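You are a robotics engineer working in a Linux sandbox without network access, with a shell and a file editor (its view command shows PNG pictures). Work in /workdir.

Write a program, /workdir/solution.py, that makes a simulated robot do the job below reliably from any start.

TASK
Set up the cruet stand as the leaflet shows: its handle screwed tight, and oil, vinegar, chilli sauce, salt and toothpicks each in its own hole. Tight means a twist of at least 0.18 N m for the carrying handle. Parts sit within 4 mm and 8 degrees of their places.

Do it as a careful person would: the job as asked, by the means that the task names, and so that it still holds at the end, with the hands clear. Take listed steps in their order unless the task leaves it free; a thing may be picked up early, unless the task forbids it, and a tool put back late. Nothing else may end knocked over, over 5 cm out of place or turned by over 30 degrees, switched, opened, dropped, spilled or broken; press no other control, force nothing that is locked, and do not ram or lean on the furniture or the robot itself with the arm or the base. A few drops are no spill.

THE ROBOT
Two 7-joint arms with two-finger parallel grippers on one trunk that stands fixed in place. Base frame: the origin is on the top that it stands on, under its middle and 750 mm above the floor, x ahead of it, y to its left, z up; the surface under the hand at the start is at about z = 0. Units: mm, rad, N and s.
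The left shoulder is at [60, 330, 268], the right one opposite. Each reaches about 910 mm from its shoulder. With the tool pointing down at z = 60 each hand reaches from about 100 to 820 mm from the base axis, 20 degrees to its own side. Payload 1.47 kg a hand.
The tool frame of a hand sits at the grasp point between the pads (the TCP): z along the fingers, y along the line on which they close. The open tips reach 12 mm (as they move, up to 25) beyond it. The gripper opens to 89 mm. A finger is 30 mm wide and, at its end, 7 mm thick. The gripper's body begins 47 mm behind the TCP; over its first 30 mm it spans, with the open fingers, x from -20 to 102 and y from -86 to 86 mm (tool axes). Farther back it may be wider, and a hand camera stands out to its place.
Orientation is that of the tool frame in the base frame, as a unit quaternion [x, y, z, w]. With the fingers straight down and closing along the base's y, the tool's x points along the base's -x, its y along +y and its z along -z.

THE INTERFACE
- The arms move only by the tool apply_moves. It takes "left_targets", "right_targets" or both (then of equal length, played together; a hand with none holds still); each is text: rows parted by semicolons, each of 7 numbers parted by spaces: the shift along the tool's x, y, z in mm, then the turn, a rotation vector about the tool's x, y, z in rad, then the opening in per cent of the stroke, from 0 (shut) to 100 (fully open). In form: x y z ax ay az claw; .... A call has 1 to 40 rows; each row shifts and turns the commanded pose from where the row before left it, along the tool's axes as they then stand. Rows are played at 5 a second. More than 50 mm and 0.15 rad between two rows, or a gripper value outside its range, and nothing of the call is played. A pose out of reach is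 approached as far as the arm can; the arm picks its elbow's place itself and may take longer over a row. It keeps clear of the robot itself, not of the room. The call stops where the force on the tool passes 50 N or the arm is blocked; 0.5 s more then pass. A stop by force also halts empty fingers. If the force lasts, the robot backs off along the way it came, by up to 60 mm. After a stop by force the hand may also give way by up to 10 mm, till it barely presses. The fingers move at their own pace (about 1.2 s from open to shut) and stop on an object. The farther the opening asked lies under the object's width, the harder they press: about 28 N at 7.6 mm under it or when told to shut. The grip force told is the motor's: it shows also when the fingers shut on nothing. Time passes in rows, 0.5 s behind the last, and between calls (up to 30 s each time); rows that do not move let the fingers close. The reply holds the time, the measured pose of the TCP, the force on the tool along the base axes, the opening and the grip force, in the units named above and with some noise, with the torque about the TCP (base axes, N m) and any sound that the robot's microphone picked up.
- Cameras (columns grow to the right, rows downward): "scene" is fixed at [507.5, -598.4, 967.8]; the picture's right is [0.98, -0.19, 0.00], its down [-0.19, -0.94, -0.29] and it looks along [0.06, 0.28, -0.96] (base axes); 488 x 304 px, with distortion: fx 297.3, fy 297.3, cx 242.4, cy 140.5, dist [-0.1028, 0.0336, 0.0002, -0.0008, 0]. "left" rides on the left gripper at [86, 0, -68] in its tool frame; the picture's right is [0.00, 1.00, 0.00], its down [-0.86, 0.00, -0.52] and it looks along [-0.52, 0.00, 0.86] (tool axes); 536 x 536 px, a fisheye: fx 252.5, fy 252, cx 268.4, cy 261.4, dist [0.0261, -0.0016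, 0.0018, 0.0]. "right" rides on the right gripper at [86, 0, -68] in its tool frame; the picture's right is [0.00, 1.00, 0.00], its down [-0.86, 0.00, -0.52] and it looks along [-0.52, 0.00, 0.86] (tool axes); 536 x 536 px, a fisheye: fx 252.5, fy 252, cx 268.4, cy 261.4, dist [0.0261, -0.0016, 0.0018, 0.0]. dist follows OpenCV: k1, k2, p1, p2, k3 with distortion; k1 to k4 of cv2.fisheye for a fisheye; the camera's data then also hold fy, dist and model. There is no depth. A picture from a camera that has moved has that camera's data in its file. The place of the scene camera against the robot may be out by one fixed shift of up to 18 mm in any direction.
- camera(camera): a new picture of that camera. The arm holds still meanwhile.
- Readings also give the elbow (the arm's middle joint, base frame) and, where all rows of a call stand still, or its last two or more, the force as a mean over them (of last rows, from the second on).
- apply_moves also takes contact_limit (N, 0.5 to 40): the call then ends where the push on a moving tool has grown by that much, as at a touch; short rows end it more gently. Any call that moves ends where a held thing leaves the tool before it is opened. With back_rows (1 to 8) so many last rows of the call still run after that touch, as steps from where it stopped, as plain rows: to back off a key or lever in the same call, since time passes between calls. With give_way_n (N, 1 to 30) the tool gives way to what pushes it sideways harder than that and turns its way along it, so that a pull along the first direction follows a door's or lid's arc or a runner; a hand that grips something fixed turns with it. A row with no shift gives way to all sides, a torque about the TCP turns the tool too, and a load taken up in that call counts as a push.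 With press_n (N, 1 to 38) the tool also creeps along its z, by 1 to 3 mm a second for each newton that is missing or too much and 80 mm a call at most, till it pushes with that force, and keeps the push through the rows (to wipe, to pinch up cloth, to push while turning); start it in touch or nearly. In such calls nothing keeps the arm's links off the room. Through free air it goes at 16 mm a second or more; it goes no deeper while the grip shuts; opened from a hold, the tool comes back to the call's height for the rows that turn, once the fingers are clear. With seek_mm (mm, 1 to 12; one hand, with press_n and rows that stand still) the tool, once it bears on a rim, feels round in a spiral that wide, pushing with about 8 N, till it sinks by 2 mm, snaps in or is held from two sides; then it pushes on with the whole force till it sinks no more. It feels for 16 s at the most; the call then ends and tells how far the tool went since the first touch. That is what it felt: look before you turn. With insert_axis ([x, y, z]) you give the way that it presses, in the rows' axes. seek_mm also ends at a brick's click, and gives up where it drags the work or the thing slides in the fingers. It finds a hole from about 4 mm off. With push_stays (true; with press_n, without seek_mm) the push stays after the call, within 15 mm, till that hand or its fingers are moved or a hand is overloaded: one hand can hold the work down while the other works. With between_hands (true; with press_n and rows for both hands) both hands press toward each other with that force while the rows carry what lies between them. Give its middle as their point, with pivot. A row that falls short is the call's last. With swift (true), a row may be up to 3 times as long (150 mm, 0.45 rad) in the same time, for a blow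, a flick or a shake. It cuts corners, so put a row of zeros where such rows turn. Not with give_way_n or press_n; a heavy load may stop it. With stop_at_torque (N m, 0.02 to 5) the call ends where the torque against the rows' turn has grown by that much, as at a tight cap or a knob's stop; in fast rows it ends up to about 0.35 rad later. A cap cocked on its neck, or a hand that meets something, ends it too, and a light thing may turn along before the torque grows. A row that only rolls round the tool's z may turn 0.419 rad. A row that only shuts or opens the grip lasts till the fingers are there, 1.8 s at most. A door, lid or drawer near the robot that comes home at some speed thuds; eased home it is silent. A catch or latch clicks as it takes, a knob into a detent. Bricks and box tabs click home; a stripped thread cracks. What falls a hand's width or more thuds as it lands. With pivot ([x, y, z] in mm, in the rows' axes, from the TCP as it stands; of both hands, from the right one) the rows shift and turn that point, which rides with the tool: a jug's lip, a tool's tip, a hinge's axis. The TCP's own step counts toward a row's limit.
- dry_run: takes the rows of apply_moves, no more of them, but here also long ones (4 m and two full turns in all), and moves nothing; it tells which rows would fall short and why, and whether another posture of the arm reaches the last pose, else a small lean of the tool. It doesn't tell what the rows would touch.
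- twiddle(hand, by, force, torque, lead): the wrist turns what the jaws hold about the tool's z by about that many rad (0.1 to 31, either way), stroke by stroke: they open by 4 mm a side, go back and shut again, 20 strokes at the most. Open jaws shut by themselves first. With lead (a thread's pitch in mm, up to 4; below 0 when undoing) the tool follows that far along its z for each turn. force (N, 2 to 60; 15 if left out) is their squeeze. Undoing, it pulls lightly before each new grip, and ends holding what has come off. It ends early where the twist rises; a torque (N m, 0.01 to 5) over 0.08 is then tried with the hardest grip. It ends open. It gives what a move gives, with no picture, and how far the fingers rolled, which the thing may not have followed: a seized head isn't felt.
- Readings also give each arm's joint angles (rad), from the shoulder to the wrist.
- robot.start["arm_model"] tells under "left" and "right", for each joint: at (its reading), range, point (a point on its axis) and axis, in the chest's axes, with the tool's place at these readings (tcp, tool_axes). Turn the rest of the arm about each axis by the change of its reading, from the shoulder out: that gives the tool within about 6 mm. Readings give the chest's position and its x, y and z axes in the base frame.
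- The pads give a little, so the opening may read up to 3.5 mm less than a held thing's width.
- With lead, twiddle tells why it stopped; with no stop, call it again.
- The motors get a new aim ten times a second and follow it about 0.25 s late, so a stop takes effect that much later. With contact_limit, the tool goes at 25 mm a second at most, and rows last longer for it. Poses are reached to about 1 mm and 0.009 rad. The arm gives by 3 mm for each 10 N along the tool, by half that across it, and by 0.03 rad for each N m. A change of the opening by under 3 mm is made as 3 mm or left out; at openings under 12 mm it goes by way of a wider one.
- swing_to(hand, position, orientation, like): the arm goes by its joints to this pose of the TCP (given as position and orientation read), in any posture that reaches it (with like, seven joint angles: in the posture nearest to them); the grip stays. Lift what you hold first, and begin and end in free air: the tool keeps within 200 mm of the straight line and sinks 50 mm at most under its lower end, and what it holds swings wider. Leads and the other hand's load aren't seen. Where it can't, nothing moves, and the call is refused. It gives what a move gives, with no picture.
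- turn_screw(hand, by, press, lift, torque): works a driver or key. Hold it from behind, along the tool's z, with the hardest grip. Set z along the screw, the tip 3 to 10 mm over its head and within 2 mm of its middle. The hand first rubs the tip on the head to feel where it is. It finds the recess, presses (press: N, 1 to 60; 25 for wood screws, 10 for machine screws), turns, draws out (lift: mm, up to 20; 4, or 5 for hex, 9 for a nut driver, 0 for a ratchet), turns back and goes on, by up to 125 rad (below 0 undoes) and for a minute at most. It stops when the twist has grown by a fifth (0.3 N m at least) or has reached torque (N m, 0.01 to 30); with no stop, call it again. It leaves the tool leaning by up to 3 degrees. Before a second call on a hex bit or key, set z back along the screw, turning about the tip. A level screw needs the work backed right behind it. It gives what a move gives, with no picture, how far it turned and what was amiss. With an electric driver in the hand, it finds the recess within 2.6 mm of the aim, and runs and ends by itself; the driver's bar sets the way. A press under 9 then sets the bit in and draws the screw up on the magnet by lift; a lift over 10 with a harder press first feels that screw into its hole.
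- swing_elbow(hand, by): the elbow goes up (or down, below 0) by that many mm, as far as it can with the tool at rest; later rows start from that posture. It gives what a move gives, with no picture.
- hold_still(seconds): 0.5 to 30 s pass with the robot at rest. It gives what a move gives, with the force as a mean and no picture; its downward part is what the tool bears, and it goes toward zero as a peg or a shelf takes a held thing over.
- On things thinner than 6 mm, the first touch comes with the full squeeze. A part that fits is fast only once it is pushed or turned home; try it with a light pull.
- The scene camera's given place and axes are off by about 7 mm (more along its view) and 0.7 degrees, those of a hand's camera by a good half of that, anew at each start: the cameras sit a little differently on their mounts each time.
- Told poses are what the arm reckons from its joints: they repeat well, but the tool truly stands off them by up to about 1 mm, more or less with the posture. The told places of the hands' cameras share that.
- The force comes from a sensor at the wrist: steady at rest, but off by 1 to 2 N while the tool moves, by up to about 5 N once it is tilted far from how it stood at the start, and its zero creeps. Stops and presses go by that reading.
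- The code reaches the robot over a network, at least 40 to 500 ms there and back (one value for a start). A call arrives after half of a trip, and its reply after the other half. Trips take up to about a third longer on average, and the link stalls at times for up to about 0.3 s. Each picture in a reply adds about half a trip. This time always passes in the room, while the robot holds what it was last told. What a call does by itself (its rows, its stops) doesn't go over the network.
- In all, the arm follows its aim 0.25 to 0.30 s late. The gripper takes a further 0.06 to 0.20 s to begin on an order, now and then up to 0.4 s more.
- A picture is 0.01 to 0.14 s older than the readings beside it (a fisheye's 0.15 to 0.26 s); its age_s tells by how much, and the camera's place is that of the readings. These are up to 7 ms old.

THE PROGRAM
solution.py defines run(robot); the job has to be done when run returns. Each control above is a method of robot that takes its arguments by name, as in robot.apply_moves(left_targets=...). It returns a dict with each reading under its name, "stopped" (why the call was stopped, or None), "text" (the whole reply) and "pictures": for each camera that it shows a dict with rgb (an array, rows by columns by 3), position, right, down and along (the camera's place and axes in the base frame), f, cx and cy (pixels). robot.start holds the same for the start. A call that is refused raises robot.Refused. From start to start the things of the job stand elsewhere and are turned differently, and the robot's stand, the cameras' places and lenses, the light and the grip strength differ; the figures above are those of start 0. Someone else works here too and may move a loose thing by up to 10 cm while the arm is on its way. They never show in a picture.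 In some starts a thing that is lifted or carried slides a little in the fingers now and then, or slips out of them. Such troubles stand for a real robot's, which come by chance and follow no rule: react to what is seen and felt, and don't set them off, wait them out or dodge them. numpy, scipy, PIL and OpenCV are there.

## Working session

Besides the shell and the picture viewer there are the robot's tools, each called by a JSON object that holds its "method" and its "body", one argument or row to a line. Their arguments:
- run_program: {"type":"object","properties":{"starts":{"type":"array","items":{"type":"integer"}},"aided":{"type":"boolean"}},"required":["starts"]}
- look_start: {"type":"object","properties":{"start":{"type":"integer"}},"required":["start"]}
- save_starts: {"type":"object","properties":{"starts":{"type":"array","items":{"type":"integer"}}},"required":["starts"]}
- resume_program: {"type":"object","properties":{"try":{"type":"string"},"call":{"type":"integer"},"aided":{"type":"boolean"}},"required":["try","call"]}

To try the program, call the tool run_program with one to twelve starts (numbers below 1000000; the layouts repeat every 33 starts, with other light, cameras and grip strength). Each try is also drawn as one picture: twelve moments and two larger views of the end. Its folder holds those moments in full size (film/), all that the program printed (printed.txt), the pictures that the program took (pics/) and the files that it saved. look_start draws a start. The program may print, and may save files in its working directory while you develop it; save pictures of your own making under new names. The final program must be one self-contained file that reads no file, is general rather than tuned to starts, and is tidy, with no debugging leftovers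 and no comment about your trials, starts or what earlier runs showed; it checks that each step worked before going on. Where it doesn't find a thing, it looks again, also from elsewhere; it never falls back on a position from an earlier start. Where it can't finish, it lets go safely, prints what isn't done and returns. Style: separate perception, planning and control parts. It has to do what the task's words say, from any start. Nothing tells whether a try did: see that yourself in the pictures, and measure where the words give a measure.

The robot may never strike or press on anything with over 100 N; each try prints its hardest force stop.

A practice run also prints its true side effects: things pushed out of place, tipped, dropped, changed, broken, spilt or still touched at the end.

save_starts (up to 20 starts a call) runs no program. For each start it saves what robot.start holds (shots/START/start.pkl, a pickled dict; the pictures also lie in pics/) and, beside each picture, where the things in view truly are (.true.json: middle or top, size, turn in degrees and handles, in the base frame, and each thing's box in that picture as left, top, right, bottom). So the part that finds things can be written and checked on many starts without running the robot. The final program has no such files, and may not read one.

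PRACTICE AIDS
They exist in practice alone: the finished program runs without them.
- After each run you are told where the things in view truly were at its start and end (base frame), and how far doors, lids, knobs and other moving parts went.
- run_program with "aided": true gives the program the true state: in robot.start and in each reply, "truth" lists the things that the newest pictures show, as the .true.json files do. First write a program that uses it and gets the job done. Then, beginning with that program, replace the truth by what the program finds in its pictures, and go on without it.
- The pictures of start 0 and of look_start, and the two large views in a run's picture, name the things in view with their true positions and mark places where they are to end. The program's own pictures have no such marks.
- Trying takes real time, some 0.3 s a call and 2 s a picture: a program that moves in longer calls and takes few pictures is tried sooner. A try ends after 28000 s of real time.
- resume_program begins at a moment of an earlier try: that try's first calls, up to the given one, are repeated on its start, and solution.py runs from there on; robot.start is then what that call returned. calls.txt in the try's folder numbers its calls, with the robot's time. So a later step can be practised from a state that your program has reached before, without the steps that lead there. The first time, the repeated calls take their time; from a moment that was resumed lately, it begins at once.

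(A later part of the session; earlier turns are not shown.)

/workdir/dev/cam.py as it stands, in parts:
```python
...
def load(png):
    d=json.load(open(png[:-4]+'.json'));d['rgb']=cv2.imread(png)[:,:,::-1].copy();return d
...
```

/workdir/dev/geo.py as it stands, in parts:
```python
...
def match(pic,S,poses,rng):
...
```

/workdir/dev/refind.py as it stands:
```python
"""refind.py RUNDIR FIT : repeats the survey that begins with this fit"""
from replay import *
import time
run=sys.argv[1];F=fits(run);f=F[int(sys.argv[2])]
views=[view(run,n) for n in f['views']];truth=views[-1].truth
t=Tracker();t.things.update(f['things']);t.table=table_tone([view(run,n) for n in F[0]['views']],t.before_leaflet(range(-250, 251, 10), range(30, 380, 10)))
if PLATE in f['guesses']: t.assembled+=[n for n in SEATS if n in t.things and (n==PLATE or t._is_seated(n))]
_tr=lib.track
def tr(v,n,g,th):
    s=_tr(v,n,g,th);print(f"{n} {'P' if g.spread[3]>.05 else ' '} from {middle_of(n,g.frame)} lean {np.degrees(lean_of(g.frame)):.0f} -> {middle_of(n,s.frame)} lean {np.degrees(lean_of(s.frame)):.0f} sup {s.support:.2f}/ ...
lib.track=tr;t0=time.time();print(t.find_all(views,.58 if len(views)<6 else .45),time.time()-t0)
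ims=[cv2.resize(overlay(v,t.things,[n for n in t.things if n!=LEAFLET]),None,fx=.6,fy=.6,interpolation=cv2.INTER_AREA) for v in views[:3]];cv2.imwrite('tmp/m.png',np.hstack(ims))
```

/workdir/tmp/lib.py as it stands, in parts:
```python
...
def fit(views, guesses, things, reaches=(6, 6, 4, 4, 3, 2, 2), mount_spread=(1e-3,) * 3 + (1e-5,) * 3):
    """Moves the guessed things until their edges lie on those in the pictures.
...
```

```bash
cd /workdir && python dev/refind.py runs/045_start29 388 2>&1 | grep "^salt" | awk '{ for(i=1;i<=NF;i++) if($i=="sup"){split($(i+1),a,"/"); if(a[1]>0.45) print} }' | cut -c1-140; python - <<'EOF'
import re,glob,numpy as np
T=[];F=[]
for d in glob.glob('runs/0[34]*_start*/log.txt'):
    import pickle
    fits=pickle.load(open(d.replace('log.txt','fits.pkl'),'rb'))
    for l in open(d):
        m=re.match(r' fit(\d+) ([a-z ]+): .* sup ([\d.]+)/(\d+) err \[(.*)\] truetilt',l)
        if m and len(fits[int(m[1])]['views'])>=5 and float(m[3])>.5 and int(m[4])>=25:
            e=np.linalg.norm(np.array(m[5].split(),float));(T if e<4 else F if e>60 else []).append((float(m[3]),int(m[4])))
T,F=np.array(T),np.array(F)
for lo,hi in((25,60),(60,100),(100,150),(150,250),(250,400),(400,9999)):
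    t,f=[x[(x[:,1]>=lo)&(x[:,1]<hi),0] for x in(T,F)];print(lo,hi,'true',len(t),np.percentile(t,[5,50]).round(2) if len(t) else '','false',len(f),'>.58:',(f>.58).sum(),f.max() if len(f) else '')
EOF
```

```text
salt   from [393.54 511.33  34.88] lean 1 -> [391.69 513.89  35.22] lean 1 sup 0.56/493 col 0.82 true [391.0, 514.0, 35.0] 180
salt   from [393.54 511.33  34.88] lean 1 -> [391.69 513.89  35.22] lean 1 sup 0.56/493 col 0.82 true [391.0, 514.0, 35.0] 180
salt   from [392.32 512.63  35.9 ] lean 0 -> [391.83 513.91  35.98] lean 0 sup 0.59/498 col 0.82 true [391.0, 514.0, 35.0] 180
salt   from [107.32 220.13  35.9 ] lean 0 -> [114.31 216.4   35.87] lean 0 sup 0.77/43 col 0.83 true [391.0, 514.0, 35.0] 180
25 60 true 0  false 8 >.58: 6 0.85
60 100 true 0  false 2 >.58: 1 0.65
100 150 true 0  false 10 >.58: 8 0.69
150 250 true 9 [0.74 0.84] false 59 >.58: 22 0.73
250 400 true 175 [0.7  0.82] false 64 >.58: 13 0.72
400 9999 true 1994 [0.73 0.83] false 10 >.58: 1 0.64
```

```bash
cd /workdir; ls; wc -l src/*; cat dev/build.sh; cat src/24_detect*
```

```text
dev
pics
runs
shots
solution.py
src
start0
tmp
  369 src/10_models.py
  142 src/20_perception.py
  165 src/22_fit.py
  259 src/24_detect.py
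  321 src/30_planning.py
  130 src/40_control.py
  362 src/45_worker.py
  127 src/50_job.py
 1875 total
#!/bin/bash
# build.sh [dev files...]  -> solution.py ; always also tmp/lib.py (pure)
cd /workdir; cat src/*.py > tmp/lib.py; cat tmp/lib.py "$@" > solution.py


# Colours as (hue, blueness, brightness), each taken against the table's: mean and spread.
COLOURS = {"table": ((-0.02, 0.0, 0.0), (0.14, 0.4, 0.9)), "light wood": ((-0.22, 0.15, 0.7), (0.09, 0.25, 0.55)),
           "dark wood": ((0.35, 0.5, -1.1), (0.17, 0.25, 0.9)), "pale": ((-0.06, 0.72, 0.2), (0.14, 0.27, 1.0)),
           "green": ((-1.45, -1.0, -1.4), (0.45, 0.7, 0.7)), "maroon": ((1.35, 1.25, -1.9), (0.5, 0.65, 0.7)),
           "red": ((1.8, 0.25, -1.6), (0.6, 0.38, 0.6)), "yellow": ((-0.75, -1.35, -0.9), (0.35, 0.6, 0.7))}
# The colour of each thing; of a round one between two heights.
PAINT = {BASE: [("dark wood", 0, 0)], PLATE: [("light wood", 0, 0)], OIL: [("green", 55, 118)],
         VINEGAR: [("maroon", 55, 118)], CHILLI: [("red", 42, 88)], TOOTHPICKS: [("yellow", 8, 70)],
         SALT: [("pale", 10, 62)], HANDLE: [("pale", 6, 60), ("dark wood", 82, 102)]}


def tones(light):
    red, green, blue = np.moveaxis(np.log(light + 0.004), -1, 0)
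    return np.stack([red - green + 0.62 * (blue - green), blue - green, (red + green + blue) / 3], axis=-1)


def table_tone(views, spots):
    """The usual tone at these spots of the table, which tells the light and the camera's cast."""
    pixels = [view.pixels(spots) for view in views]
    light = np.vstack([view.read(view.smooth, where)[view.shows(where)] for view, where in zip(views, pixels)])
    return np.median(tones(light), axis=0)


def colour_odds(light, table):
    """For each pixel, how likely it is to be of each of the COLOURS."""
    means, spreads = np.moveaxis(np.array(list(COLOURS.values()), np.float32), 1, 0)
    misfit = np.sum(((tones(light) - table.astype(np.float32))[..., None, :] - means) ** 2 / spreads ** 2, axis=-1)
    odds = (1 + misfit / 6) ** -4.5 / np.prod(spreads, axis=1)
    return odds / (odds.sum(axis=-1, keepdims=True) + 0.01)


def paint_points(name):
    """Points in a thing, and the number of the colour that should be seen toward each."""
    shape = SHAPES[name]
    if shape.round:
        rows = [(0, 0, z, list(COLOURS).index(colour)) for colour, *span in PAINT[name] for z in np.linspace(*span, 6)]
    else:
        top, colour = shape.boxes[0][1, 2], PAINT[name][0][0]
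        sheet = grid(np.arange(-84, 85, 12), np.arange(-48, 49, 12), [top - 3], [list(COLOURS).index(colour)])
        rows = sheet[shape.distance(sheet[:, :3]) < -2.5] + (0, 0, 3, 0)
    return np.array(rows)[:, :3], np.array(rows)[:, 3].astype(int)


def colour_match(views, name, things, table):
    """Share of a thing's places in the pictures that have its colour."""
    points, colours = paint_points(name)
    points = transform(things[name], points)
    others = {other: frame for other, frame in things.items() if other != name}
    odds = []
    for view in views:
        seen = colour_odds(view.read(view.smooth, view.pixels(points)), table)[np.arange(len(colours)), colours]
        odds += list(seen[in_sight(view, points, others)])
    return np.mean(odds) if odds else 0.0


class TopView:
    """Edges and colours in level slices of the room, averaged over several views."""

    CELL, RADIUS = 2.5, 500  # the table lies within the radius round the middle

    def __init__(self, views, middle, table):
        self.views, self.middle, self.table = views, middle[:2], table
        steps = np.arange(-self.RADIUS, self.RADIUS, self.CELL)
        self.places = self.middle + grid(steps, steps).reshape(len(steps), -1, 2)
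        self._odds = [colour_odds(view.smooth, table) for view in views]
        self._slices = {}

    def slice(self, height):
        if height not in self._slices:
            total, count = 0, 0.7
            for view, odds in zip(self.views, self._odds):
                pixels = view.pixels(np.dstack([self.places, np.full(self.places.shape[:2], height)]))
                seen = cv2.erode(view.shows(pixels).astype(np.uint8), np.ones((3, 3)))[..., None]
                edges = cv2.GaussianBlur(edge_field(view.read(view.smooth, pixels), 0.04), (0, 0), 1.0)
                colours = [view.read(np.ascontiguousarray(part), pixels) for part in np.split(odds, 2, axis=2)]
                total, count = total + np.dstack([edges, *colours]) * seen, count + seen
            self._slices[height] = np.ascontiguousarray(np.moveaxis(total / count, 2, 0), np.float32)
        return self._slices[height]

    def scores(self, name, frame):
        """How well the thing would match at each place, if it were shifted there from this pose."""
        shape = SHAPES[name]
        local, along = shape.outline(transform(inverse(frame), [1e5 * Z])[0])
        edges, along = transform(frame, local), along @ frame[:3, :3].T
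        paints, colours = paint_points(name)
        paints = transform(frame, paints)
        if not shape.round:
            levels, band = np.unique([round(frame[2, 3] + high[2]) for _, high in shape.boxes]), 2
        elif is_lying(frame):
            levels, band = np.round(paints[:1, 2]), 4
        else:
            levels, band = np.arange(20, 190, 25), 7
        keep = (np.abs(edges[:, 2, None] - levels).min(axis=1) < band) & (np.abs(along[:, 2]) < 0.5)
        edges, along = edges[keep], along[keep]
        round_it = paints + (shape.radius + 18) * SPINS[::4, None, :3, 0] * shape.round
        marks = [(edges, 0, 2 * (along[:, 0] ** 2 - along[:, 1] ** 2)), (edges, 1, -4 * along[:, 0] * along[:, 1]),
                 (paints, 2 + colours, 1.0), (round_it, 2 + colours, -0.5 * shape.round)]
        kernels = np.zeros((len(levels), 2 + len(COLOURS), 101, 101), np.float32)
        for points, channel, weight in marks:
            level = np.abs(points[..., 2, None] - levels).argmin(axis=-1)
            cell = np.round(points[..., :2] / self.CELL).astype(int) + 50
            np.add.at(kernels, (level, channel, cell[..., 0], cell[..., 1]), weight / level.size)
        correlate = partial(cv2.filter2D, borderType=cv2.BORDER_CONSTANT)
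        return sum(correlate(self.slice(levels[level])[channel], -1, kernels[level, channel])
                   for level, channel in zip(*np.nonzero(kernels.any(axis=(2, 3)))))

    def candidates(self, name, frames, free, count=3):
        """The best places for a thing, each with the best of the given poses."""
        scores = np.array([self.scores(name, frame) for frame in frames])
        best = np.where(free, scores.max(axis=0), -np.inf)
        for _ in range(count):
            cell = np.unravel_index(np.argmax(best), best.shape)
            yield pose((*self.places[cell], 0)) @ frames[np.argmax(scores[:, cell[0], cell[1]])]
            best[length(self.places - self.places[cell]) < 30] = -np.inf


class Tracker:
    """Keeps the poses of the things up to date from the pictures of the working hand."""

    def __init__(self):
        self.things = {}
        self.assembled = [BASE]
        self.table = None
        self.mount_error = np.eye(4)

    @property
    def stand(self):
        """The part by which the stand is seen best."""
        return PLATE if PLATE in self.assembled else BASE

    def loose(self):
        return [name for name in (PLATE, OIL, VINEGAR, CHILLI, TOOTHPICKS, HANDLE, SALT) if name not in self.assembled]

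    def before_leaflet(self, along, ahead):
        """Places on the table, measured from the middle of the leaflet's lower edge."""
        leaflet = self.things[LEAFLET]
        foot = pose(place_of(leaflet) * (1, 1, 0), heading(leaflet[:3, 0]) * Z)
        return transform(foot, grid(along, np.negative(ahead), [0]))

    def update(self, name, frame):
        if name == self.stand and name in self.things:
            change = frame @ inverse(self.things[name])
            self.things.update({part: change @ self.things[part] for part in self.assembled})
        self.things[name] = frame

    def confirm(self, views, name, guess, if_hidden=False):
        """Updates a thing's pose if the pictures show it near the guess, and tells whether they do."""
        seen = track(views, name, guess, self.things)
        if seen.convincing:
            self.update(name, seen.frame)
        return if_hidden if seen.hidden else seen.convincing

    def sits_in_place(self, views, name):
        """Whether an assembled part is seen on its seat. Its depth and lean are measured too."""
        seat = self.things[name]
        guess = Guess(seat, pose(middle_of(name, seat)), (2, 2, 3, 0.04, 0.04, 1e-3))
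        seen = fit(views, {name: guess}, self.things, (5, 5, 4, 3, 2, 2))[0][name]
        offset = length(middle_of(name, seen.frame) - middle_of(name, seat))
        return seen.convincing and offset < 4 and lean_of(seen.frame) < np.radians(8)

    def is_gone(self, view, name):
        """Whether a thing should be in plain view but isn't there."""
        if length(middle_of(name, self.things[name]) - view.eye) > 400:
            return False
        sighting = fit([view], {name: resting(name, self.things[name], 3)}, self.things, (3, 2, 2))[0][name]
        return sighting.points >= 70 and sighting.support < 0.3

    def calibrate(self, views, frames, first_reaches=(8, 8)):
        """Finds how the camera really sits on the hand, from things seen from several sides."""
        guesses = {name: resting(name, frame) for name, frame in frames.items()}
        reaches = first_reaches + (6, 6, 4, 4, 3, 2, 2)
        sightings, correction = fit(views, guesses, self.things, reaches, (4, 4, 7) + (0.01,) * 3)
        self.mount_error = self.mount_error @ correction
        for view in views:
            view.frame = view.told @ self.mount_error
        return sightings

    def find_all(self, views, least_support, held=None):
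        """Looks for the stand and every loose thing; returns the names of those not found."""
        leaflet = find_leaflet(views)
        if leaflet is not None:
            self.things[LEAFLET] = leaflet
        first = self.table is None
        if first:
            self.table = table_tone(views, self.before_leaflet(range(-250, 251, 10), range(30, 380, 10)))
        middle = self.before_leaflet([0], [230])[0]
        top = TopView(views, middle, self.table)
        if first:
            upright = {name: next(top.candidates(name, [np.eye(4)], self._free(top))) for name in CONDIMENTS}
            self.calibrate(views, upright, first_reaches=(30, 30, 18, 12))
            top = TopView(views, middle, self.table)
        wanted = [name for name in [self.stand] + self.loose() if name != held]
        known = {name: [resting(name, frame, 3)] for name, frame in self.things.items()}
        missing = [name for name in wanted if not self._identify(views, name, known.get(name, []), least_support)]
        for name in set(missing) - {self.stand}:
            self.things.pop(name, None)
        while missing:  # each thing that is found may explain why another one is partly hidden
            found = [name for name in missing
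                     if self._identify(views, name, chain(known.get(name, []), self._likely(top, name)), least_support)]
            if not found:
                break
            missing = [name for name in missing if name not in found]
        if self.stand == PLATE:
            self.assembled += [name for name in self.loose() if name not in missing + [held] and self._is_seated(name)]
        return missing

    def _is_seated(self, name):
        seat = self.things[PLATE] @ SEATS[name][0]
        return length(middle_of(name, self.things[name]) - middle_of(name, seat)) < 4

    def _free(self, top, ignore=()):
        """Where on the table there is room for the middle of another thing."""
        points = np.dstack([top.places, np.full(top.places.shape[:2], 6.0)])
        free = length(top.places - top.middle) < top.RADIUS
        for name, frame in self.things.items():
            local = transform(inverse(frame), points)
            if name == LEAFLET:
                free &= (np.abs(local[..., 0]) > 215) | (local[..., 2] > 0)
            elif name not in ignore:
                free &= SHAPES[name].distance(local, 10.0) > 5
        return free

    def _likely(self, top, name):
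        """Guesses for where a thing stands out most in the top view: on the table first, then on top of others."""
        if SHAPES[name].round:
            attitudes = [np.eye(4)[None], [lying(name, 0, 0, direction) for direction in np.radians(range(0, 360, 10))]]
        else:
            height = WALL_TOP if name == self.stand == PLATE else 0
            attitudes = [pose(height * Z, np.outer(np.radians(range(0, 360 if name == PLATE else 180, 5)), Z))]
        free = self._free(top, self.assembled if name == self.stand else ())
        for frames in attitudes[::-1 if name == HANDLE else 1]:
            for rank, frame in enumerate(top.candidates(name, frames, free, 12)):
                if rank < 3 or self._has_colours(top.views, name, frame):
                    yield resting(name, frame, 6)
        free = self._free(top, list(SHAPES))
        for height in (15, 50) if name != self.stand else ():
            for frames in attitudes:
                yield from (propped(name, frame) for frame in top.candidates(name, raised(frames, height), free, 2))

    def _identify(self, views, name, guesses, least_support):
        """Takes, of the guesses that show a thing's colours, the one with the best outline; tells if there is one."""
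        best, best_merit = None, least_support
        for guess in guesses:
            for version in either_way(guess):
                seen = track(views, name, version, self.things)
                merit = seen.support - guess.spread[3]  # one that may lean finds more edges by chance
                if not seen.hidden and merit > best_merit and self._has_colours(views, name, seen.frame):
                    best, best_merit = seen.frame, merit
            if best_merit > 0.65:
                break
        if best is not None:
            self.update(name, best)
        return best is not None

    def _has_colours(self, views, name, frame):
        crowded = name == PLATE == self.stand
        return crowded or colour_match(views, name, self.things | {name: frame}, self.table) > 0.2
```

```bash
cd /workdir; cat src/45_worker*
```

```text
# The usual round of looks and a wider one: the share of a thing's outline that has to be seen,
# and the viewpoints as (along the leaflet, ahead of it, turn of the hand).
SURVEYS = (
    (0.58, [(260, 230, 0.3), (0, 300, 1.2), (-240, 220, 2.0), (-150, 280, 3.6), (220, 280, 3.0)]),
    (0.45, [(380, 120, 1.5), (300, 400, 0.5), (0, 420, 0.0), (-320, 340, 0.6), (-340, 60, 1.3), (0, 120, 2.5)]),
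)


class Worker:
    """Looks, picks and places with the arm on whose side the things are."""

    def __init__(self, robot):
        self.robot = robot
        self.arms = {side: Arm(robot, side) for side in ("left", "right")}
        self.tracker = Tracker()
        self.things = self.tracker.things
        self.room = Room(self.things)
        self.needs_survey = True
        self.arm = self.planner = None
        self.load = self.origin = None  # what is in the fingers, and the pose that it was taken from
        self.home = None  # where the last survey found the stand
        self.twist = 0.0  # that the handle has borne

    # ---- getting about

    def use(self, side):
        self.arm = self.arms[side]
        self.planner = Planner(self.arm.model, self.room)
        self.planner.confine(self.arm.joints)
        self.planner.avoid(next(arm for arm in self.arms.values() if arm is not self.arm).balls())

    def travel(self, options):
        """Goes to the head of the first way that can be reached and followed; returns its option."""
        failed = []
        for option in options:
            if len(failed) < 8 and all(length((option.joints - other)[:3]) > 0.5 for other in failed):
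                route = self.planner.route(self.arm.joints, option.joints, self.arm.width, self.load)
                arrived = route is not None and all(self.swing(posture) for posture in route)
                if arrived and (len(option.way) == 1 or self.arm.can_glide(option.way[-1])):
                    return option
                failed.append(option.joints)
        raise self.upset("no clear way was found")

    def swing(self, posture):
        arrived = self.arm.swing(posture)
        self.check_load()
        return arrived

    def glide(self, target, **options):
        self.arm.glide(target, **options)
        self.check_load()
        if length(place_of(self.arm.tool) - place_of(target)) > 3.5:
            raise self.upset("the hand was stopped on its way")

    def rise(self):
        height = max(TRAVEL_HEIGHT - self.arm.tool[2, 3], 0)
        if self.load:
            height = max(height, UNSEEN_HEIGHT + 20 - (self.arm.tool @ self.load.grip)[2, 3])
        if height > 5:
            self.arm.glide(raised(self.arm.tool, height), contact_limit=10)
            self.check_load()

    # ---- looking

    def view_of(self, picture, *more_balls):
        balls = np.vstack([arm.balls() for arm in self.arms.values()] + list(more_balls))
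        return View(picture, balls, self.tracker.mount_error)

    def view(self, past_load=False):
        picture = self.arm.picture()
        self.check_load()
        if past_load and self.load:
            return self.view_of(picture, balls_of(self.load.name, self.things[self.load.name]))
        return self.view_of(picture)

    def view_from(self, target, distance, slant, turn):
        """A picture of a point, from as near the wanted viewpoint as the arm can get."""
        wanted = distance, slant, heading(target - self.arm.model.shoulder) + self.arm.model.outward * turn
        offsets = [0, 60, 130], [0, -0.25, 0.25], np.radians([0, -30, 30, -60, 60, -100, 100, -140, 140, 180])
        tools = viewpoints(target, *[value + np.array(offset) for value, offset in zip(wanted, offsets)])
        costs = np.abs(grid(*offsets)) @ (0.04, 5, 4)
        self.travel(self.planner.stations(tools, self.arm.joints, self.arm.width, self.load, costs))
        return self.view(past_load=True)

    def views_of_stand(self):
        """Close pictures from three sides."""
        stand = self.tracker.stand
        target, distance = place_of(self.things[stand]) + 20 * Z, 230 if stand == BASE else 270
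        return [self.view_from(target, distance, 0.45, turn) for turn in (3.6, 1.8, 0)]

    def prepare(self):
        """Finds the leaflet, which faces the work, and moves the other arm out of the way."""
        views = [self.view_of(picture) for picture in self.robot.start["pictures"].values()]
        for _ in range(4):
            leaflet = find_leaflet(views)
            if leaflet is not None:
                break
            for arm in self.arms.values():
                arm.glide(raised(arm.tool, max(380 - arm.tool[2, 3], 0)), contact_limit=5)
                arm.roll_by(wrapped(arm.roll + 1.7, 5.6) - arm.roll, 0.3)
                views.append(self.view_of(arm.picture()))
        else:
            raise Setback("the leaflet is nowhere to be seen")
        self.things[LEAFLET] = leaflet
        side, idle = ("left", "right") if leaflet[1, 2] > 0 else ("right", "left")
        self.use(idle)
        self.planner.outer_limit = 600
        spots = pose(grid([330, 400], self.arm.model.outward * np.array([260, 330]), [430]))
        parks = (spots[:, None] @ SPINS[::3] @ POINTING_DOWN).reshape(-1, 4, 4)
        self.travel(self.planner.stations(parks, self.arm.joints, self.arm.width))
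        self.use(side)

    def survey(self):
        """Finds all things anew. Those that aren't seen anywhere drop out of self.things."""
        self.room.uncertain = True
        views = []
        for least_support, stops in SURVEYS:
            for along, ahead, turn in stops:
                target = self.tracker.before_leaflet([self.arm.model.outward * along], [ahead])[0]
                views.append(self.view_from(target, 430, 0.3, turn))
            missing = self.tracker.find_all(views, least_support, self.load and self.load.name)
            if not missing:
                break
        self.planner.confine(self.arm.joints)
        if self.tracker.stand in missing:
            raise Setback(f"the {self.tracker.stand} is nowhere to be seen")
        if self.room.ground is None:
            self.room.ground = np.array([middle_of(name, frame) * (1, 1, 0)
                                         for name, frame in self.things.items() if name != LEAFLET])
        self.room.uncertain = False
        if self.tracker.stand == BASE:
            views += self.views_of_stand()
            self.expect(views[-1:], BASE)
            frames = {name: frame for name, frame in self.things.items() if name != LEAFLET}
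            self.things.update({name: seen.frame for name, seen in self.tracker.calibrate(views, frames).items()})
        self.home = place_of(self.things[BASE])
        self.needs_survey = False

    def upset(self, what):
        """A setback after which the room has to be surveyed again."""
        self.needs_survey = True
        return Setback(what)

    def expect(self, views, name, within=10.0):
        """Measures a thing where it was seen last."""
        before = self.things[name]
        seen = self.tracker.confirm(views, name, resting(name, before, 4))
        if not seen or shift(name, before, self.things[name]) > within:
            raise self.upset(f"the {name} is no longer where it was")

    def look(self, name=None, within=10.0):
        """Measures the load in the fingers and the named thing, and sees that the others are still there."""
        view = self.view()
        held = self.load and self.load.name
        if held:
            if not self.tracker.confirm([view], held, pinched(self.things[held], self.arm.tool), if_hidden=True):
                raise BadGrip(f"the {held} has shifted too far in the fingers")
            self.load = Load(held, inverse(self.arm.tool) @ self.things[held])
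        if name:
            self.expect([view], name, within)
        for other in self.tracker.loose() if held != PLATE else ():
            if other in self.things and other not in (name, held) and self.tracker.is_gone(view, other):
                raise self.upset(f"the {other} is no longer where it was")

    def verify(self, name):
        """Sees that a part sits in its place, from here or else from other sides."""
        for look in (lambda: [self.view()], self.views_of_stand):
            views = look()
            if self.tracker.confirm(views, PLATE, resting(PLATE, self.things[PLATE], 4)) \
                    and self.tracker.sits_in_place(views, name):
                return
        if name != PLATE:
            self.tracker.assembled.remove(name)
        raise self.upset(f"the {name} isn't seen in its place")

    # ---- handling

    def check_load(self):
        if self.load:
            name = self.load.name
            self.things[name] = self.arm.tool @ self.load.grip
            if self.arm.width < 3:
                self.load = None
                del self.things[name]
                raise self.upset(f"the {name} is not in the fingers")

    def transfers(self, name, choices):
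        """Ways to take a thing to the first workable choice of seats. If there is none, tells what is in the way."""
        def planned():
            return next(filter(None, (self.planner.transfers(name, seats, self.arm.joints) for seats in choices)), [])

        transfers = planned()
        if transfers:
            return transfers
        sites = np.array([middle_of(site, self.things[site]) for site in (name, BASE)])
        neighbours = {other: self.things[other] for other in CONDIMENTS + (HANDLE,)
                      if other in self.things and other not in (name, *self.tracker.assembled)}
        try:
            for other in sorted(neighbours, key=lambda other: length(sites - place_of(neighbours[other])).min()):
                del self.things[other]
                if planned():
                    raise Blocked(other)
        finally:
            self.things.update(neighbours)
        if SHAPES[name].round and is_lying(self.things[name]):
            raise Hemmed(name)
        raise self.upset(f"the {name} can't be reached")

    def take_hold(self, name, *choices):
        """Grips a thing by sight, so that it can go to one of the seats of the first workable choice."""
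        transfers = self.transfers(name, choices)
        option = self.travel([transfer.pick for transfer in transfers])
        self.arm.set_opening(next(transfer.opening for transfer in transfers if transfer.pick is option))
        grip = inverse(option.way[-1]) @ self.things[name]
        self.look(name)
        self.glide(raised(self.things[name] @ inverse(grip), 45), contact_limit=6)
        self.look(name)
        self.glide(self.things[name] @ inverse(grip), contact_limit=4)
        self.origin = self.things[name]
        self.arm.set_opening(0)
        self.load = Load(name, inverse(self.arm.tool) @ self.things[name])
        self.check_load()
        return option.way

    def pick_up(self, name, *choices):
        way = self.take_hold(name, *choices)
        self.glide(raised(self.arm.tool, way[0, 2, 3] - way[-1, 2, 3]), stride=12)
        self.look()

    def carry(self, *choices):
        """Takes the load to above one of the seats of the first workable choice; returns that seat."""
        for seats in choices:
            placings = self.planner.placings(self.load, seats, self.arm.joints)
            if placings:
                return seats[self.travel(placings).index]
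        raise BadGrip(f"the {self.load.name} can't be put down as it is held")

    def hover(self, seat, height):
        """Brings the load to a height above a seat, if the hand has room there as the load now sits in it."""
        if not np.isfinite(self.planner.landings(self.load, seat[None], margin=-1)[1][0]):
            raise Setback(f"the {self.load.name} has slid in the fingers")
        self.glide(raised(seat, height) @ inverse(self.load.grip), contact_limit=6)

    def lower(self, seat):
        """Lowers the load until it is borne; returns how far above the seat it then is."""
        self.arm.feel_down(raised(seat, -8) @ inverse(self.load.grip), enough=9.5)
        return self.height_above(seat)

    def height_above(self, seat):
        self.check_load()
        return self.things[self.load.name][2, 3] - seat[2, 3]

    def let_go(self):
        load, self.load = self.load, None
        self.withdraw(release_opening(load))

    def withdraw(self, opening):
        self.arm.set_opening(opening)
        self.arm.glide(raised(self.arm.tool, max(70, TRAVEL_HEIGHT - self.arm.tool[2, 3])), contact_limit=8)

    def table_seats(self, name, near):
        """Where a thing may be put on the table: standing if it can be, else lying."""
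        if name == PLATE:
            return []
        toward = heading(self.arm.model.shoulder - self.room.ground.mean(axis=0))
        attitudes = [np.eye(4)], [lying(name, 0, 0, toward + turn) for turn in (-0.9, 0, 0.9)]
        return [self.room.free_seats(name, middle_of(name, near), attitude) for attitude in attitudes]

    def set_down(self, blind=False):
        """Puts the load on the table, at a free place or else where it came from."""
        name = self.load.name
        seat = self.carry(*self.table_seats(name, self.origin), *raised(self.origin, [[0], [3], [7]]))
        for _ in range(0 if blind else 2):
            self.look()
            self.hover(seat, 15)
        if self.lower(seat) > 10:
            raise self.upset(f"something is in the way of the {name}")
        self.let_go()
        self.things[name] = seat

    def insert(self, rim, leeway):
        """Lowers the load into the stand, which it enters at the height rim above its seat.

        Returns the seat and how far above it the load has stopped.
        """
        stand = self.tracker.stand
        seat = inverse(self.things[stand]) @ self.carry(self.things[stand] @ SEATS[self.load.name])
        for _ in range(2):
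            self.look(stand if stand == PLATE else None)  # the plate in the hand hides the base
            self.hover(self.things[stand] @ seat, rim + 8)
        seat = self.things[stand] @ seat
        height = self.lower(seat)
        if leeway < height < rim + 3:
            self.arm.seek_down()
            height = self.height_above(seat)
        return seat, height

    @contextmanager
    def holding_knob(self):
        """Holds the mounted handle by its knob; gives the angle by which the hand can roll.

        The light stand follows the fingers, so they aim a little toward its home, lest it creep away.
        """
        options, sweeps = self.planner.strokes(self.arm.joints)
        option = self.travel(options)
        grip = inverse(self.things[PLATE]) @ option.way[-1]
        self.arm.set_opening(KNOB_OPENING)
        self.look(PLATE, within=30)  # the last stroke may have turned it along
        homeward = np.clip((self.home - place_of(self.things[BASE])) / 2, -2, 2) * (1, 1, 0)
        try:
            self.glide(pose(homeward) @ self.things[PLATE] @ grip, contact_limit=4)
            self.arm.set_opening(0)
            if abs(self.arm.width - 2 * SHAPES[HANDLE].radius) > 5:
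                self.tracker.assembled.remove(HANDLE)
                raise self.upset("the handle's knob is not in the fingers")
            yield sweeps[option.index]
        finally:
            self.withdraw(KNOB_OPENING)

    # ---- mending

    def recover(self, trouble, again=False):
        """Gets clear after a setback, and rid of a load that is badly held, fails again or blocks the view."""
        self.rise()
        bad_grip = isinstance(trouble, BadGrip) or (again and not self.needs_survey)
        if self.load and (bad_grip or self.load.name == PLATE):
            self.needs_survey = True
            self.room.uncertain = False
            self.set_down(blind=True)
        if isinstance(trouble, Blocked):
            self.pick_up(trouble.blocker, *self.table_seats(trouble.blocker, self.things[trouble.blocker]))
            self.set_down()
        if isinstance(trouble, Hemmed):
            self.drag_clear(trouble.name)

    def drag_clear(self, name):
        """Draws a lying thing a little way under the shut fingertips, which also keep it from rolling off."""
        options, shifts = self.planner.drags(name, self.arm.joints)
        option = self.travel(options)
        self.arm.set_opening(0)
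        touch = inverse(self.things[name]) @ option.way[-1]
        self.look(name)
        self.glide(raised(self.things[name] @ touch, 2), contact_limit=4)
        self.needs_survey = True
        self.arm.stay(5, press_n=3, insert_axis=self.arm.down)
        self.arm.glide(pose(shifts[option.index]) @ self.arm.tool, stride=1.2, press_n=3, insert_axis=self.arm.down)
        self.arm.glide(raised(self.arm.tool, 10), stride=2)
        self.things[name] = pose(shifts[option.index] / 2) @ self.things[name]  # as far as it goes if it rolls
        self.rise()

    def leave_off(self):
        """Frees the hand without dropping anything, and lifts it clear."""
        if self.load:
            with suppress(Setback, self.robot.Refused):
                self.recover(BadGrip())
        if self.load:
            self.arm.feel_down(raised(self.arm.tool, -self.arm.tool[2, 3]), enough=0)
            self.let_go()
        if self.arm:
            self.rise()
```

```bash
cd /workdir; cat src/22_fit*; cat src/50_job*; cat dev/refind.py
```

```text
# A pose that is roughly known: it may be off by spread (3 shifts, 3 turns) in the anchor's axes.
Guess = namedtuple("Guess", "frame anchor spread")


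class Sighting(namedtuple("Sighting", "frame support points")):
    """A fitted pose, the share of its outline's points that lie on edges, and how many points are in sight."""

    @property
    def hidden(self):
        return self.points < 25

    @property
    def convincing(self):
        return not self.hidden and self.support > 0.45


def resting(name, frame, spread=10.0):
    return Guess(frame, pose(middle_of(name, frame)), (spread, spread, 0.5, 0.002, 0.002, spread / 60))


def propped(name, frame):
    """What has fallen may rest on other things, at any height and slant."""
    return Guess(frame, pose(middle_of(name, frame)), (4, 4, 6, 0.1, 0.1, 0.06))


def pinched(frame, tool):
    """Between the pads a thing can slide and swivel, but hardly move across them."""
    return Guess(frame, tool @ pose(12 * Z), (3, 0.4, 3, 0.006, 0.07, 0.08))


def varied(guess, change):
    return guess.anchor @ pose(change[..., :3], change[..., 3:]) @ inverse(guess.anchor) @ guess.frame


def either_way(guess):
    """The guess, and for a lying thing also the same turned end for end, as its two ends may look alike."""
    turned = guess._replace(frame=varied(guess, np.r_[np.zeros(3), np.pi * Z]))
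    return [guess, turned] if is_lying(guess.frame) else [guess]


def in_sight(view, points, things):
    """Which points the view shows, with neither the robot nor one of the things in between."""
    distance = length(view.eye - points)
    seen = view.shows(view.pixels(points), distance)
    shares = np.minimum(np.r_[1:16:1.5, 16:160:4, 160:450:8] / distance[seen, None], 1)
    rays = points[seen, None] + shares[..., None] * (view.eye - points[seen, None])
    hidden = np.zeros(len(rays), bool)
    for name, frame in things.items():
        hidden |= np.any(SHAPES[name].distance(transform(inverse(frame), rays), reach=0.0) < -0.3, axis=1)
    seen[seen] = ~hidden
    return seen


def visible_outline(view, name, things):
    """The edges of a thing that the view shows, in the thing's own frame."""
    eye = transform(inverse(things[name]), [view.eye])[0]
    local, along = SHAPES[name].outline(eye)
    end_on = np.abs(np.sum(along * (eye - local), axis=1)) > 0.9 * length(eye - local)
    keep = ~end_on & in_sight(view, transform(things[name], local), things)
    return local[keep], along[keep]


def edge_normals(view, points, along, camera=None):
    pixels = view.pixels(points, camera)
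    tangent = view.pixels(points + 0.5 * along, camera) - pixels
    return pixels, tangent[..., ::-1] * (-1, 1) / (length(tangent)[..., None] + 1e-9)


def edge_match(view, pixels, normals, tolerance):
    """How well each of a stack of outlines lies on the picture's edges."""
    doubled = np.stack([normals[..., 0] ** 2 - normals[..., 1] ** 2, 2 * np.prod(normals, axis=-1)], axis=-1)
    return np.sum(view.read(view.edge_map(tolerance), pixels) * doubled, axis=(1, 2))


def edge_offsets(view, pixels, normals, reach, distance):
    """How far along its normal the picture's edge lies from each pixel; nan where there is none."""
    if reach > 10:  # so far off, only the outline as a whole can be told from other edges
        shifts = grid(*[np.arange(-reach, reach + 1, 1.5)] * 2)
        return normals @ shifts[np.argmax(edge_match(view, pixels + shifts[:, None], normals, 1.5))]
    steps = np.arange(-reach - 1.5, reach + 1.51, 0.5)
    line = pixels[:, None] + steps[:, None] * normals[:, None]
    beside = (normals[:, ::-1] * (1, -1))[:, None]
    profile = sum(view.read(view.smooth, line + side * beside, cv2.INTER_CUBIC) for side in (-1, 0, 1)) / 3
    slope = length(profile[:, 2:] - profile[:, :-2])
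    before, here, after, steps = slope[:, :-2], slope[:, 1:-1], slope[:, 2:], steps[2:-2]
    peaks = (here >= after) & (here > before) & (here > 0.04 * length(profile[:, 2:-2]) + 0.002)
    peaks &= view.shows(line[:, 2:-2], distance[:, None])
    best = np.arange(len(pixels)), np.argmax(here * peaks * np.exp(-(steps / reach) ** 2), axis=1)
    between = 0.25 * (before - after)[best] / ((before - 2 * here + after)[best] - 1e-9)
    return np.where(peaks[best], steps[best[1]] + between, np.nan)


def fit(views, guesses, things, reaches=(6, 6, 4, 4, 3, 2, 2), mount_spread=(1e-3,) * 3 + (1e-5,) * 3):
    """Moves the guessed things until their edges lie on those in the pictures.

    With a mount_spread the camera's seat on the hand is fitted too. Returns a Sighting
    for each thing, and the camera's correction.
    """
    names = list(guesses)
    state = np.zeros((len(names) + 1, 6))
    prior = 1 / np.square(np.concatenate([guesses[name].spread for name in names] + [mount_spread]))

    def moved():
        return {name: varied(guess, change) for (name, guess), change in zip(guesses.items(), state)}

    def leverage(frame, points, pull):
        return np.c_[pull @ frame[:3, :3], np.cross(points - place_of(frame), pull) @ frame[:3, :3]]

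    for stage, reach in enumerate(reaches):
        frames = moved()
        if stage in (0, len(reaches) - 2):
            outlines = [(view, index, *visible_outline(view, name, things | frames))
                        for view in views for index, name in enumerate(names)]
        stiffness, force = np.diag(prior), -prior * state.ravel()
        hits, counts = np.zeros((2, len(names)))
        for view, index, local, along in outlines:
            if len(local) < 10:
                continue
            frame, camera = frames[names[index]], view.frame @ pose(*state[-1].reshape(2, 3))
            points = transform(frame, local)
            pixels, normals = edge_normals(view, points, along @ frame[:3, :3].T, camera)
            offset = np.nan_to_num(edge_offsets(view, pixels, normals, reach, length(points - view.eye)), nan=1e3)
            pull = np.sum((view.pixels(points + np.eye(3)[:, None], camera) - pixels) * normals, axis=-1).T
            slope = np.c_[leverage(guesses[names[index]].anchor, points, pull), -leverage(camera, points, pull)]
            weight = 0.5 / (1 + (offset / (0.4 * reach)) ** 2) ** 2
            columns = np.r_[6 * index:6 * index + 6, -6:0]
            stiffness[np.ix_(columns, columns)] += slope.T @ (weight[:, None] * slope)
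            force[columns] += slope.T @ (weight * offset)
            hits[index] += np.sum(np.abs(offset) < 1)
            counts[index] += len(offset)
        state += np.linalg.solve(stiffness, force).reshape(-1, 6)
    sightings = {name: Sighting(frame, hit / max(count, 1), count)
                 for (name, frame), hit, count in zip(moved().items(), hits, counts)}
    return sightings, pose(*state[-1].reshape(2, 3))


def hunt(views, name, guess, things):
    """The pose whose outline matches best, in a wide range round a guess."""
    random = np.random.default_rng(0)
    spread = 2.5 * np.array(guess.spread)
    changes = random.uniform(-1.5, 1.5, (1500, 6)) * spread
    outlines = [[part[::len(part) // 90 + 1] for part in visible_outline(view, name, things | {name: guess.frame})]
                for view in views]
    for stage, tolerance in enumerate((4, 4, 2.5, 2.5, 1.5, 1.5)):
        frames, score = varied(guess, changes), 0
        for view, (local, along) in zip(views, outlines):
            pixels, normals = edge_normals(view, transform(frames, local), along @ np.swapaxes(frames[:, :3, :3], 1, 2))
            score = score + edge_match(view, pixels, normals, tolerance)
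        best = changes[np.argsort(-score)[:15]]
        scatter = random.normal(size=(375, 6)) * spread * 0.25 * 0.6 ** stage
        changes = np.vstack([best, np.repeat(best, 25, axis=0) + scatter])
    return varied(guess, best[0])


def track(views, name, guess, things):
    """Sighting of a thing near a guess, with a wider search if it isn't right there."""
    near = fit(views, {name: guess}, things)[0][name]
    if near.support < 0.6 and not near.hidden:
        found = guess._replace(frame=hunt(views, name, guess, things))
        far = fit(views, {name: found}, things, (4, 4, 3, 2, 2))[0][name]
        if far.support > near.support and far.support * far.points > 1.25 * near.support * near.points:
            return far
    return near


# ======================================================================================
# THE JOB
# ======================================================================================

TIGHT = 0.18  # N m
PRESS = 6  # N on the handle while it is turned, so that the light stand doesn't turn along
ATTEMPTS = 14  # for each step

# How far above its seat a part begins to enter the stand, and how far above it may come to rest.
# The handle rests on the first turn of its thread.
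ENTRIES = {PLATE: (STUD_TOP - WALL_TOP, 3), HANDLE: (STUD_TOP - WALL_TOP - BOSS_TOP, 9)} \
    | {name: (WALL_TOP + PLATE_THICKNESS - FLOOR_TOP, 6) for name in CONDIMENTS}


def install(worker, name):
    """Brings a part to its seat in the stand and keeps hold of it there. One that lies is stood up first."""
    if worker.load and worker.load.name != name:
        worker.set_down()
    if name not in worker.things:
        raise worker.upset(f"the {name} is nowhere to be seen")
    if is_lying(worker.origin if worker.load else worker.things[name]):
        if not worker.load:
            worker.pick_up(name, *worker.table_seats(name, worker.things[name]))
        worker.set_down()
        if is_lying(worker.things[name]):
            raise Setback(f"the {name} had to be laid in the open first")
    if not worker.load:
        worker.pick_up(name, worker.things[worker.tracker.stand] @ SEATS[name])
    rim, leeway = ENTRIES[name]
    seat, height = worker.insert(rim, leeway)
    if not -5 < height < leeway:
        raise Setback(f"the {name} didn't come to rest in its place")
    worker.tracker.assembled.append(name)
    worker.things[name] = seat


def run_in(worker):
    """Spins the handle down its thread, stroke by stroke, until it meets resistance."""
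    for _ in range(20):
        with worker.holding_knob() as sweep:
            worker.arm.stay(2, press_n=PRESS)
            worker.arm.roll_by(sweep, 0.25, press_n=PRESS, stop_at_torque=0.15)
            if worker.arm.stopped:
                return
    raise Setback("the handle turns without end")


def tighten(worker, wanted):
    """One slow stroke, up to the wanted twist; returns the twist that two readings at least have shown."""
    twists = [0.0, 0.0]
    with worker.holding_knob():
        idle = worker.arm.torque[2]
        worker.arm.stay(2, press_n=PRESS)
        while len(twists) < 14 and twists[-2] < wanted:
            worker.arm.roll_by(0.1, 0.05, press_n=PRESS)
            twists = sorted(twists + [worker.arm.torque[2] - idle])
    return twists[-2]


def fit_handle(worker):
    """Mounts the handle and screws it tight, with as much to spare as the fingers can give."""
    if HANDLE not in worker.tracker.assembled:
        install(worker, HANDLE)
        worker.let_go()
        run_in(worker)
    twists = []
    for wanted in TIGHT * np.linspace(1.4, 1.0, 9):
        twists.append(tighten(worker, wanted))
        if max(twists) >= wanted:
            break
        if twists[-1] < TIGHT / 2:
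            run_in(worker)
    worker.verify(HANDLE)
    worker.twist = max(twists)


def fit_part(worker, name):
    if name not in worker.tracker.assembled:
        install(worker, name)
        worker.let_go()
    worker.verify(name)


def inspect(worker):
    """Looks the stand over from all sides; returns the parts that aren't seen in their places."""
    views = worker.views_of_stand()
    worker.expect(views, PLATE)
    tracker = worker.tracker
    return [name for name in SEATS if name not in tracker.assembled or not tracker.sits_in_place(views, name)]


def persist(worker, step):
    """Works at a step until it is done, mending what goes wrong on the way."""
    troubles = []
    for _ in range(ATTEMPTS):
        try:
            if troubles:
                worker.recover(troubles[-1], again=str(troubles[-1]) in map(str, troubles[:-1]))
            if worker.needs_survey:
                worker.survey()
            return step(worker)
        except (Setback, worker.robot.Refused) as setback:
            print(f"Setback: {setback}.")
            troubles.append(setback)
    raise troubles[-1]


def run(robot):
    worker = Worker(robot)
    undone = list(SEATS)  # in the leaflet's order
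    try:
        worker.prepare()
        for _ in range(3):
            while undone:
                persist(worker, fit_handle if undone[0] == HANDLE else partial(fit_part, name=undone[0]))
                del undone[0]
            undone = persist(worker, inspect)
            if not undone:
                verdict = "tight" if worker.twist >= TIGHT else "NOT tight enough"
                print(f"All parts are in their places. The handle is {verdict}, at {worker.twist:.2f} N m.")
                return
    except (Setback, robot.Refused) as setback:
        print(f"Giving up: {setback}.")
    worker.leave_off()
    print(f"Not done: {', '.join(undone) or 'the last check'}.")
"""refind.py RUNDIR FIT : repeats the survey that begins with this fit"""
from replay import *
import time
run=sys.argv[1];F=fits(run);f=F[int(sys.argv[2])]
views=[view(run,n) for n in f['views']];truth=views[-1].truth
t=Tracker();t.things.update(f['things']);t.table=table_tone([view(run,n) for n in F[0]['views']],t.before_leaflet(range(-250, 251, 10), range(30, 380, 10)))
if PLATE in f['guesses']: t.assembled+=[n for n in SEATS if n in t.things and (n==PLATE or t._is_seated(n))]
_tr=lib.track
def tr(v,n,g,th):
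    s=_tr(v,n,g,th);print(f"{n} {'P' if g.spread[3]>.05 else ' '} from {middle_of(n,g.frame)} lean {np.degrees(lean_of(g.frame)):.0f} -> {middle_of(n,s.frame)} lean {np.degrees(lean_of(s.frame)):.0f} sup {s.support:.2f}/{s.points:.0f} col {colour_match(v,n,th|{n:s.frame},t.table):.2f} true {truth[n]['centre']} {truth[n]['tilt']}");return s
lib.track=tr;t0=time.time();print(t.find_all(views,.58 if len(views)<6 else .45),time.time()-t0)
ims=[cv2.resize(overlay(v,t.things,[n for n in t.things if n!=LEAFLET]),None,fx=.6,fy=.6,interpolation=cv2.INTER_AREA) for v in views[:3]];cv2.imwrite('tmp/m.png',np.hstack(ims))
```

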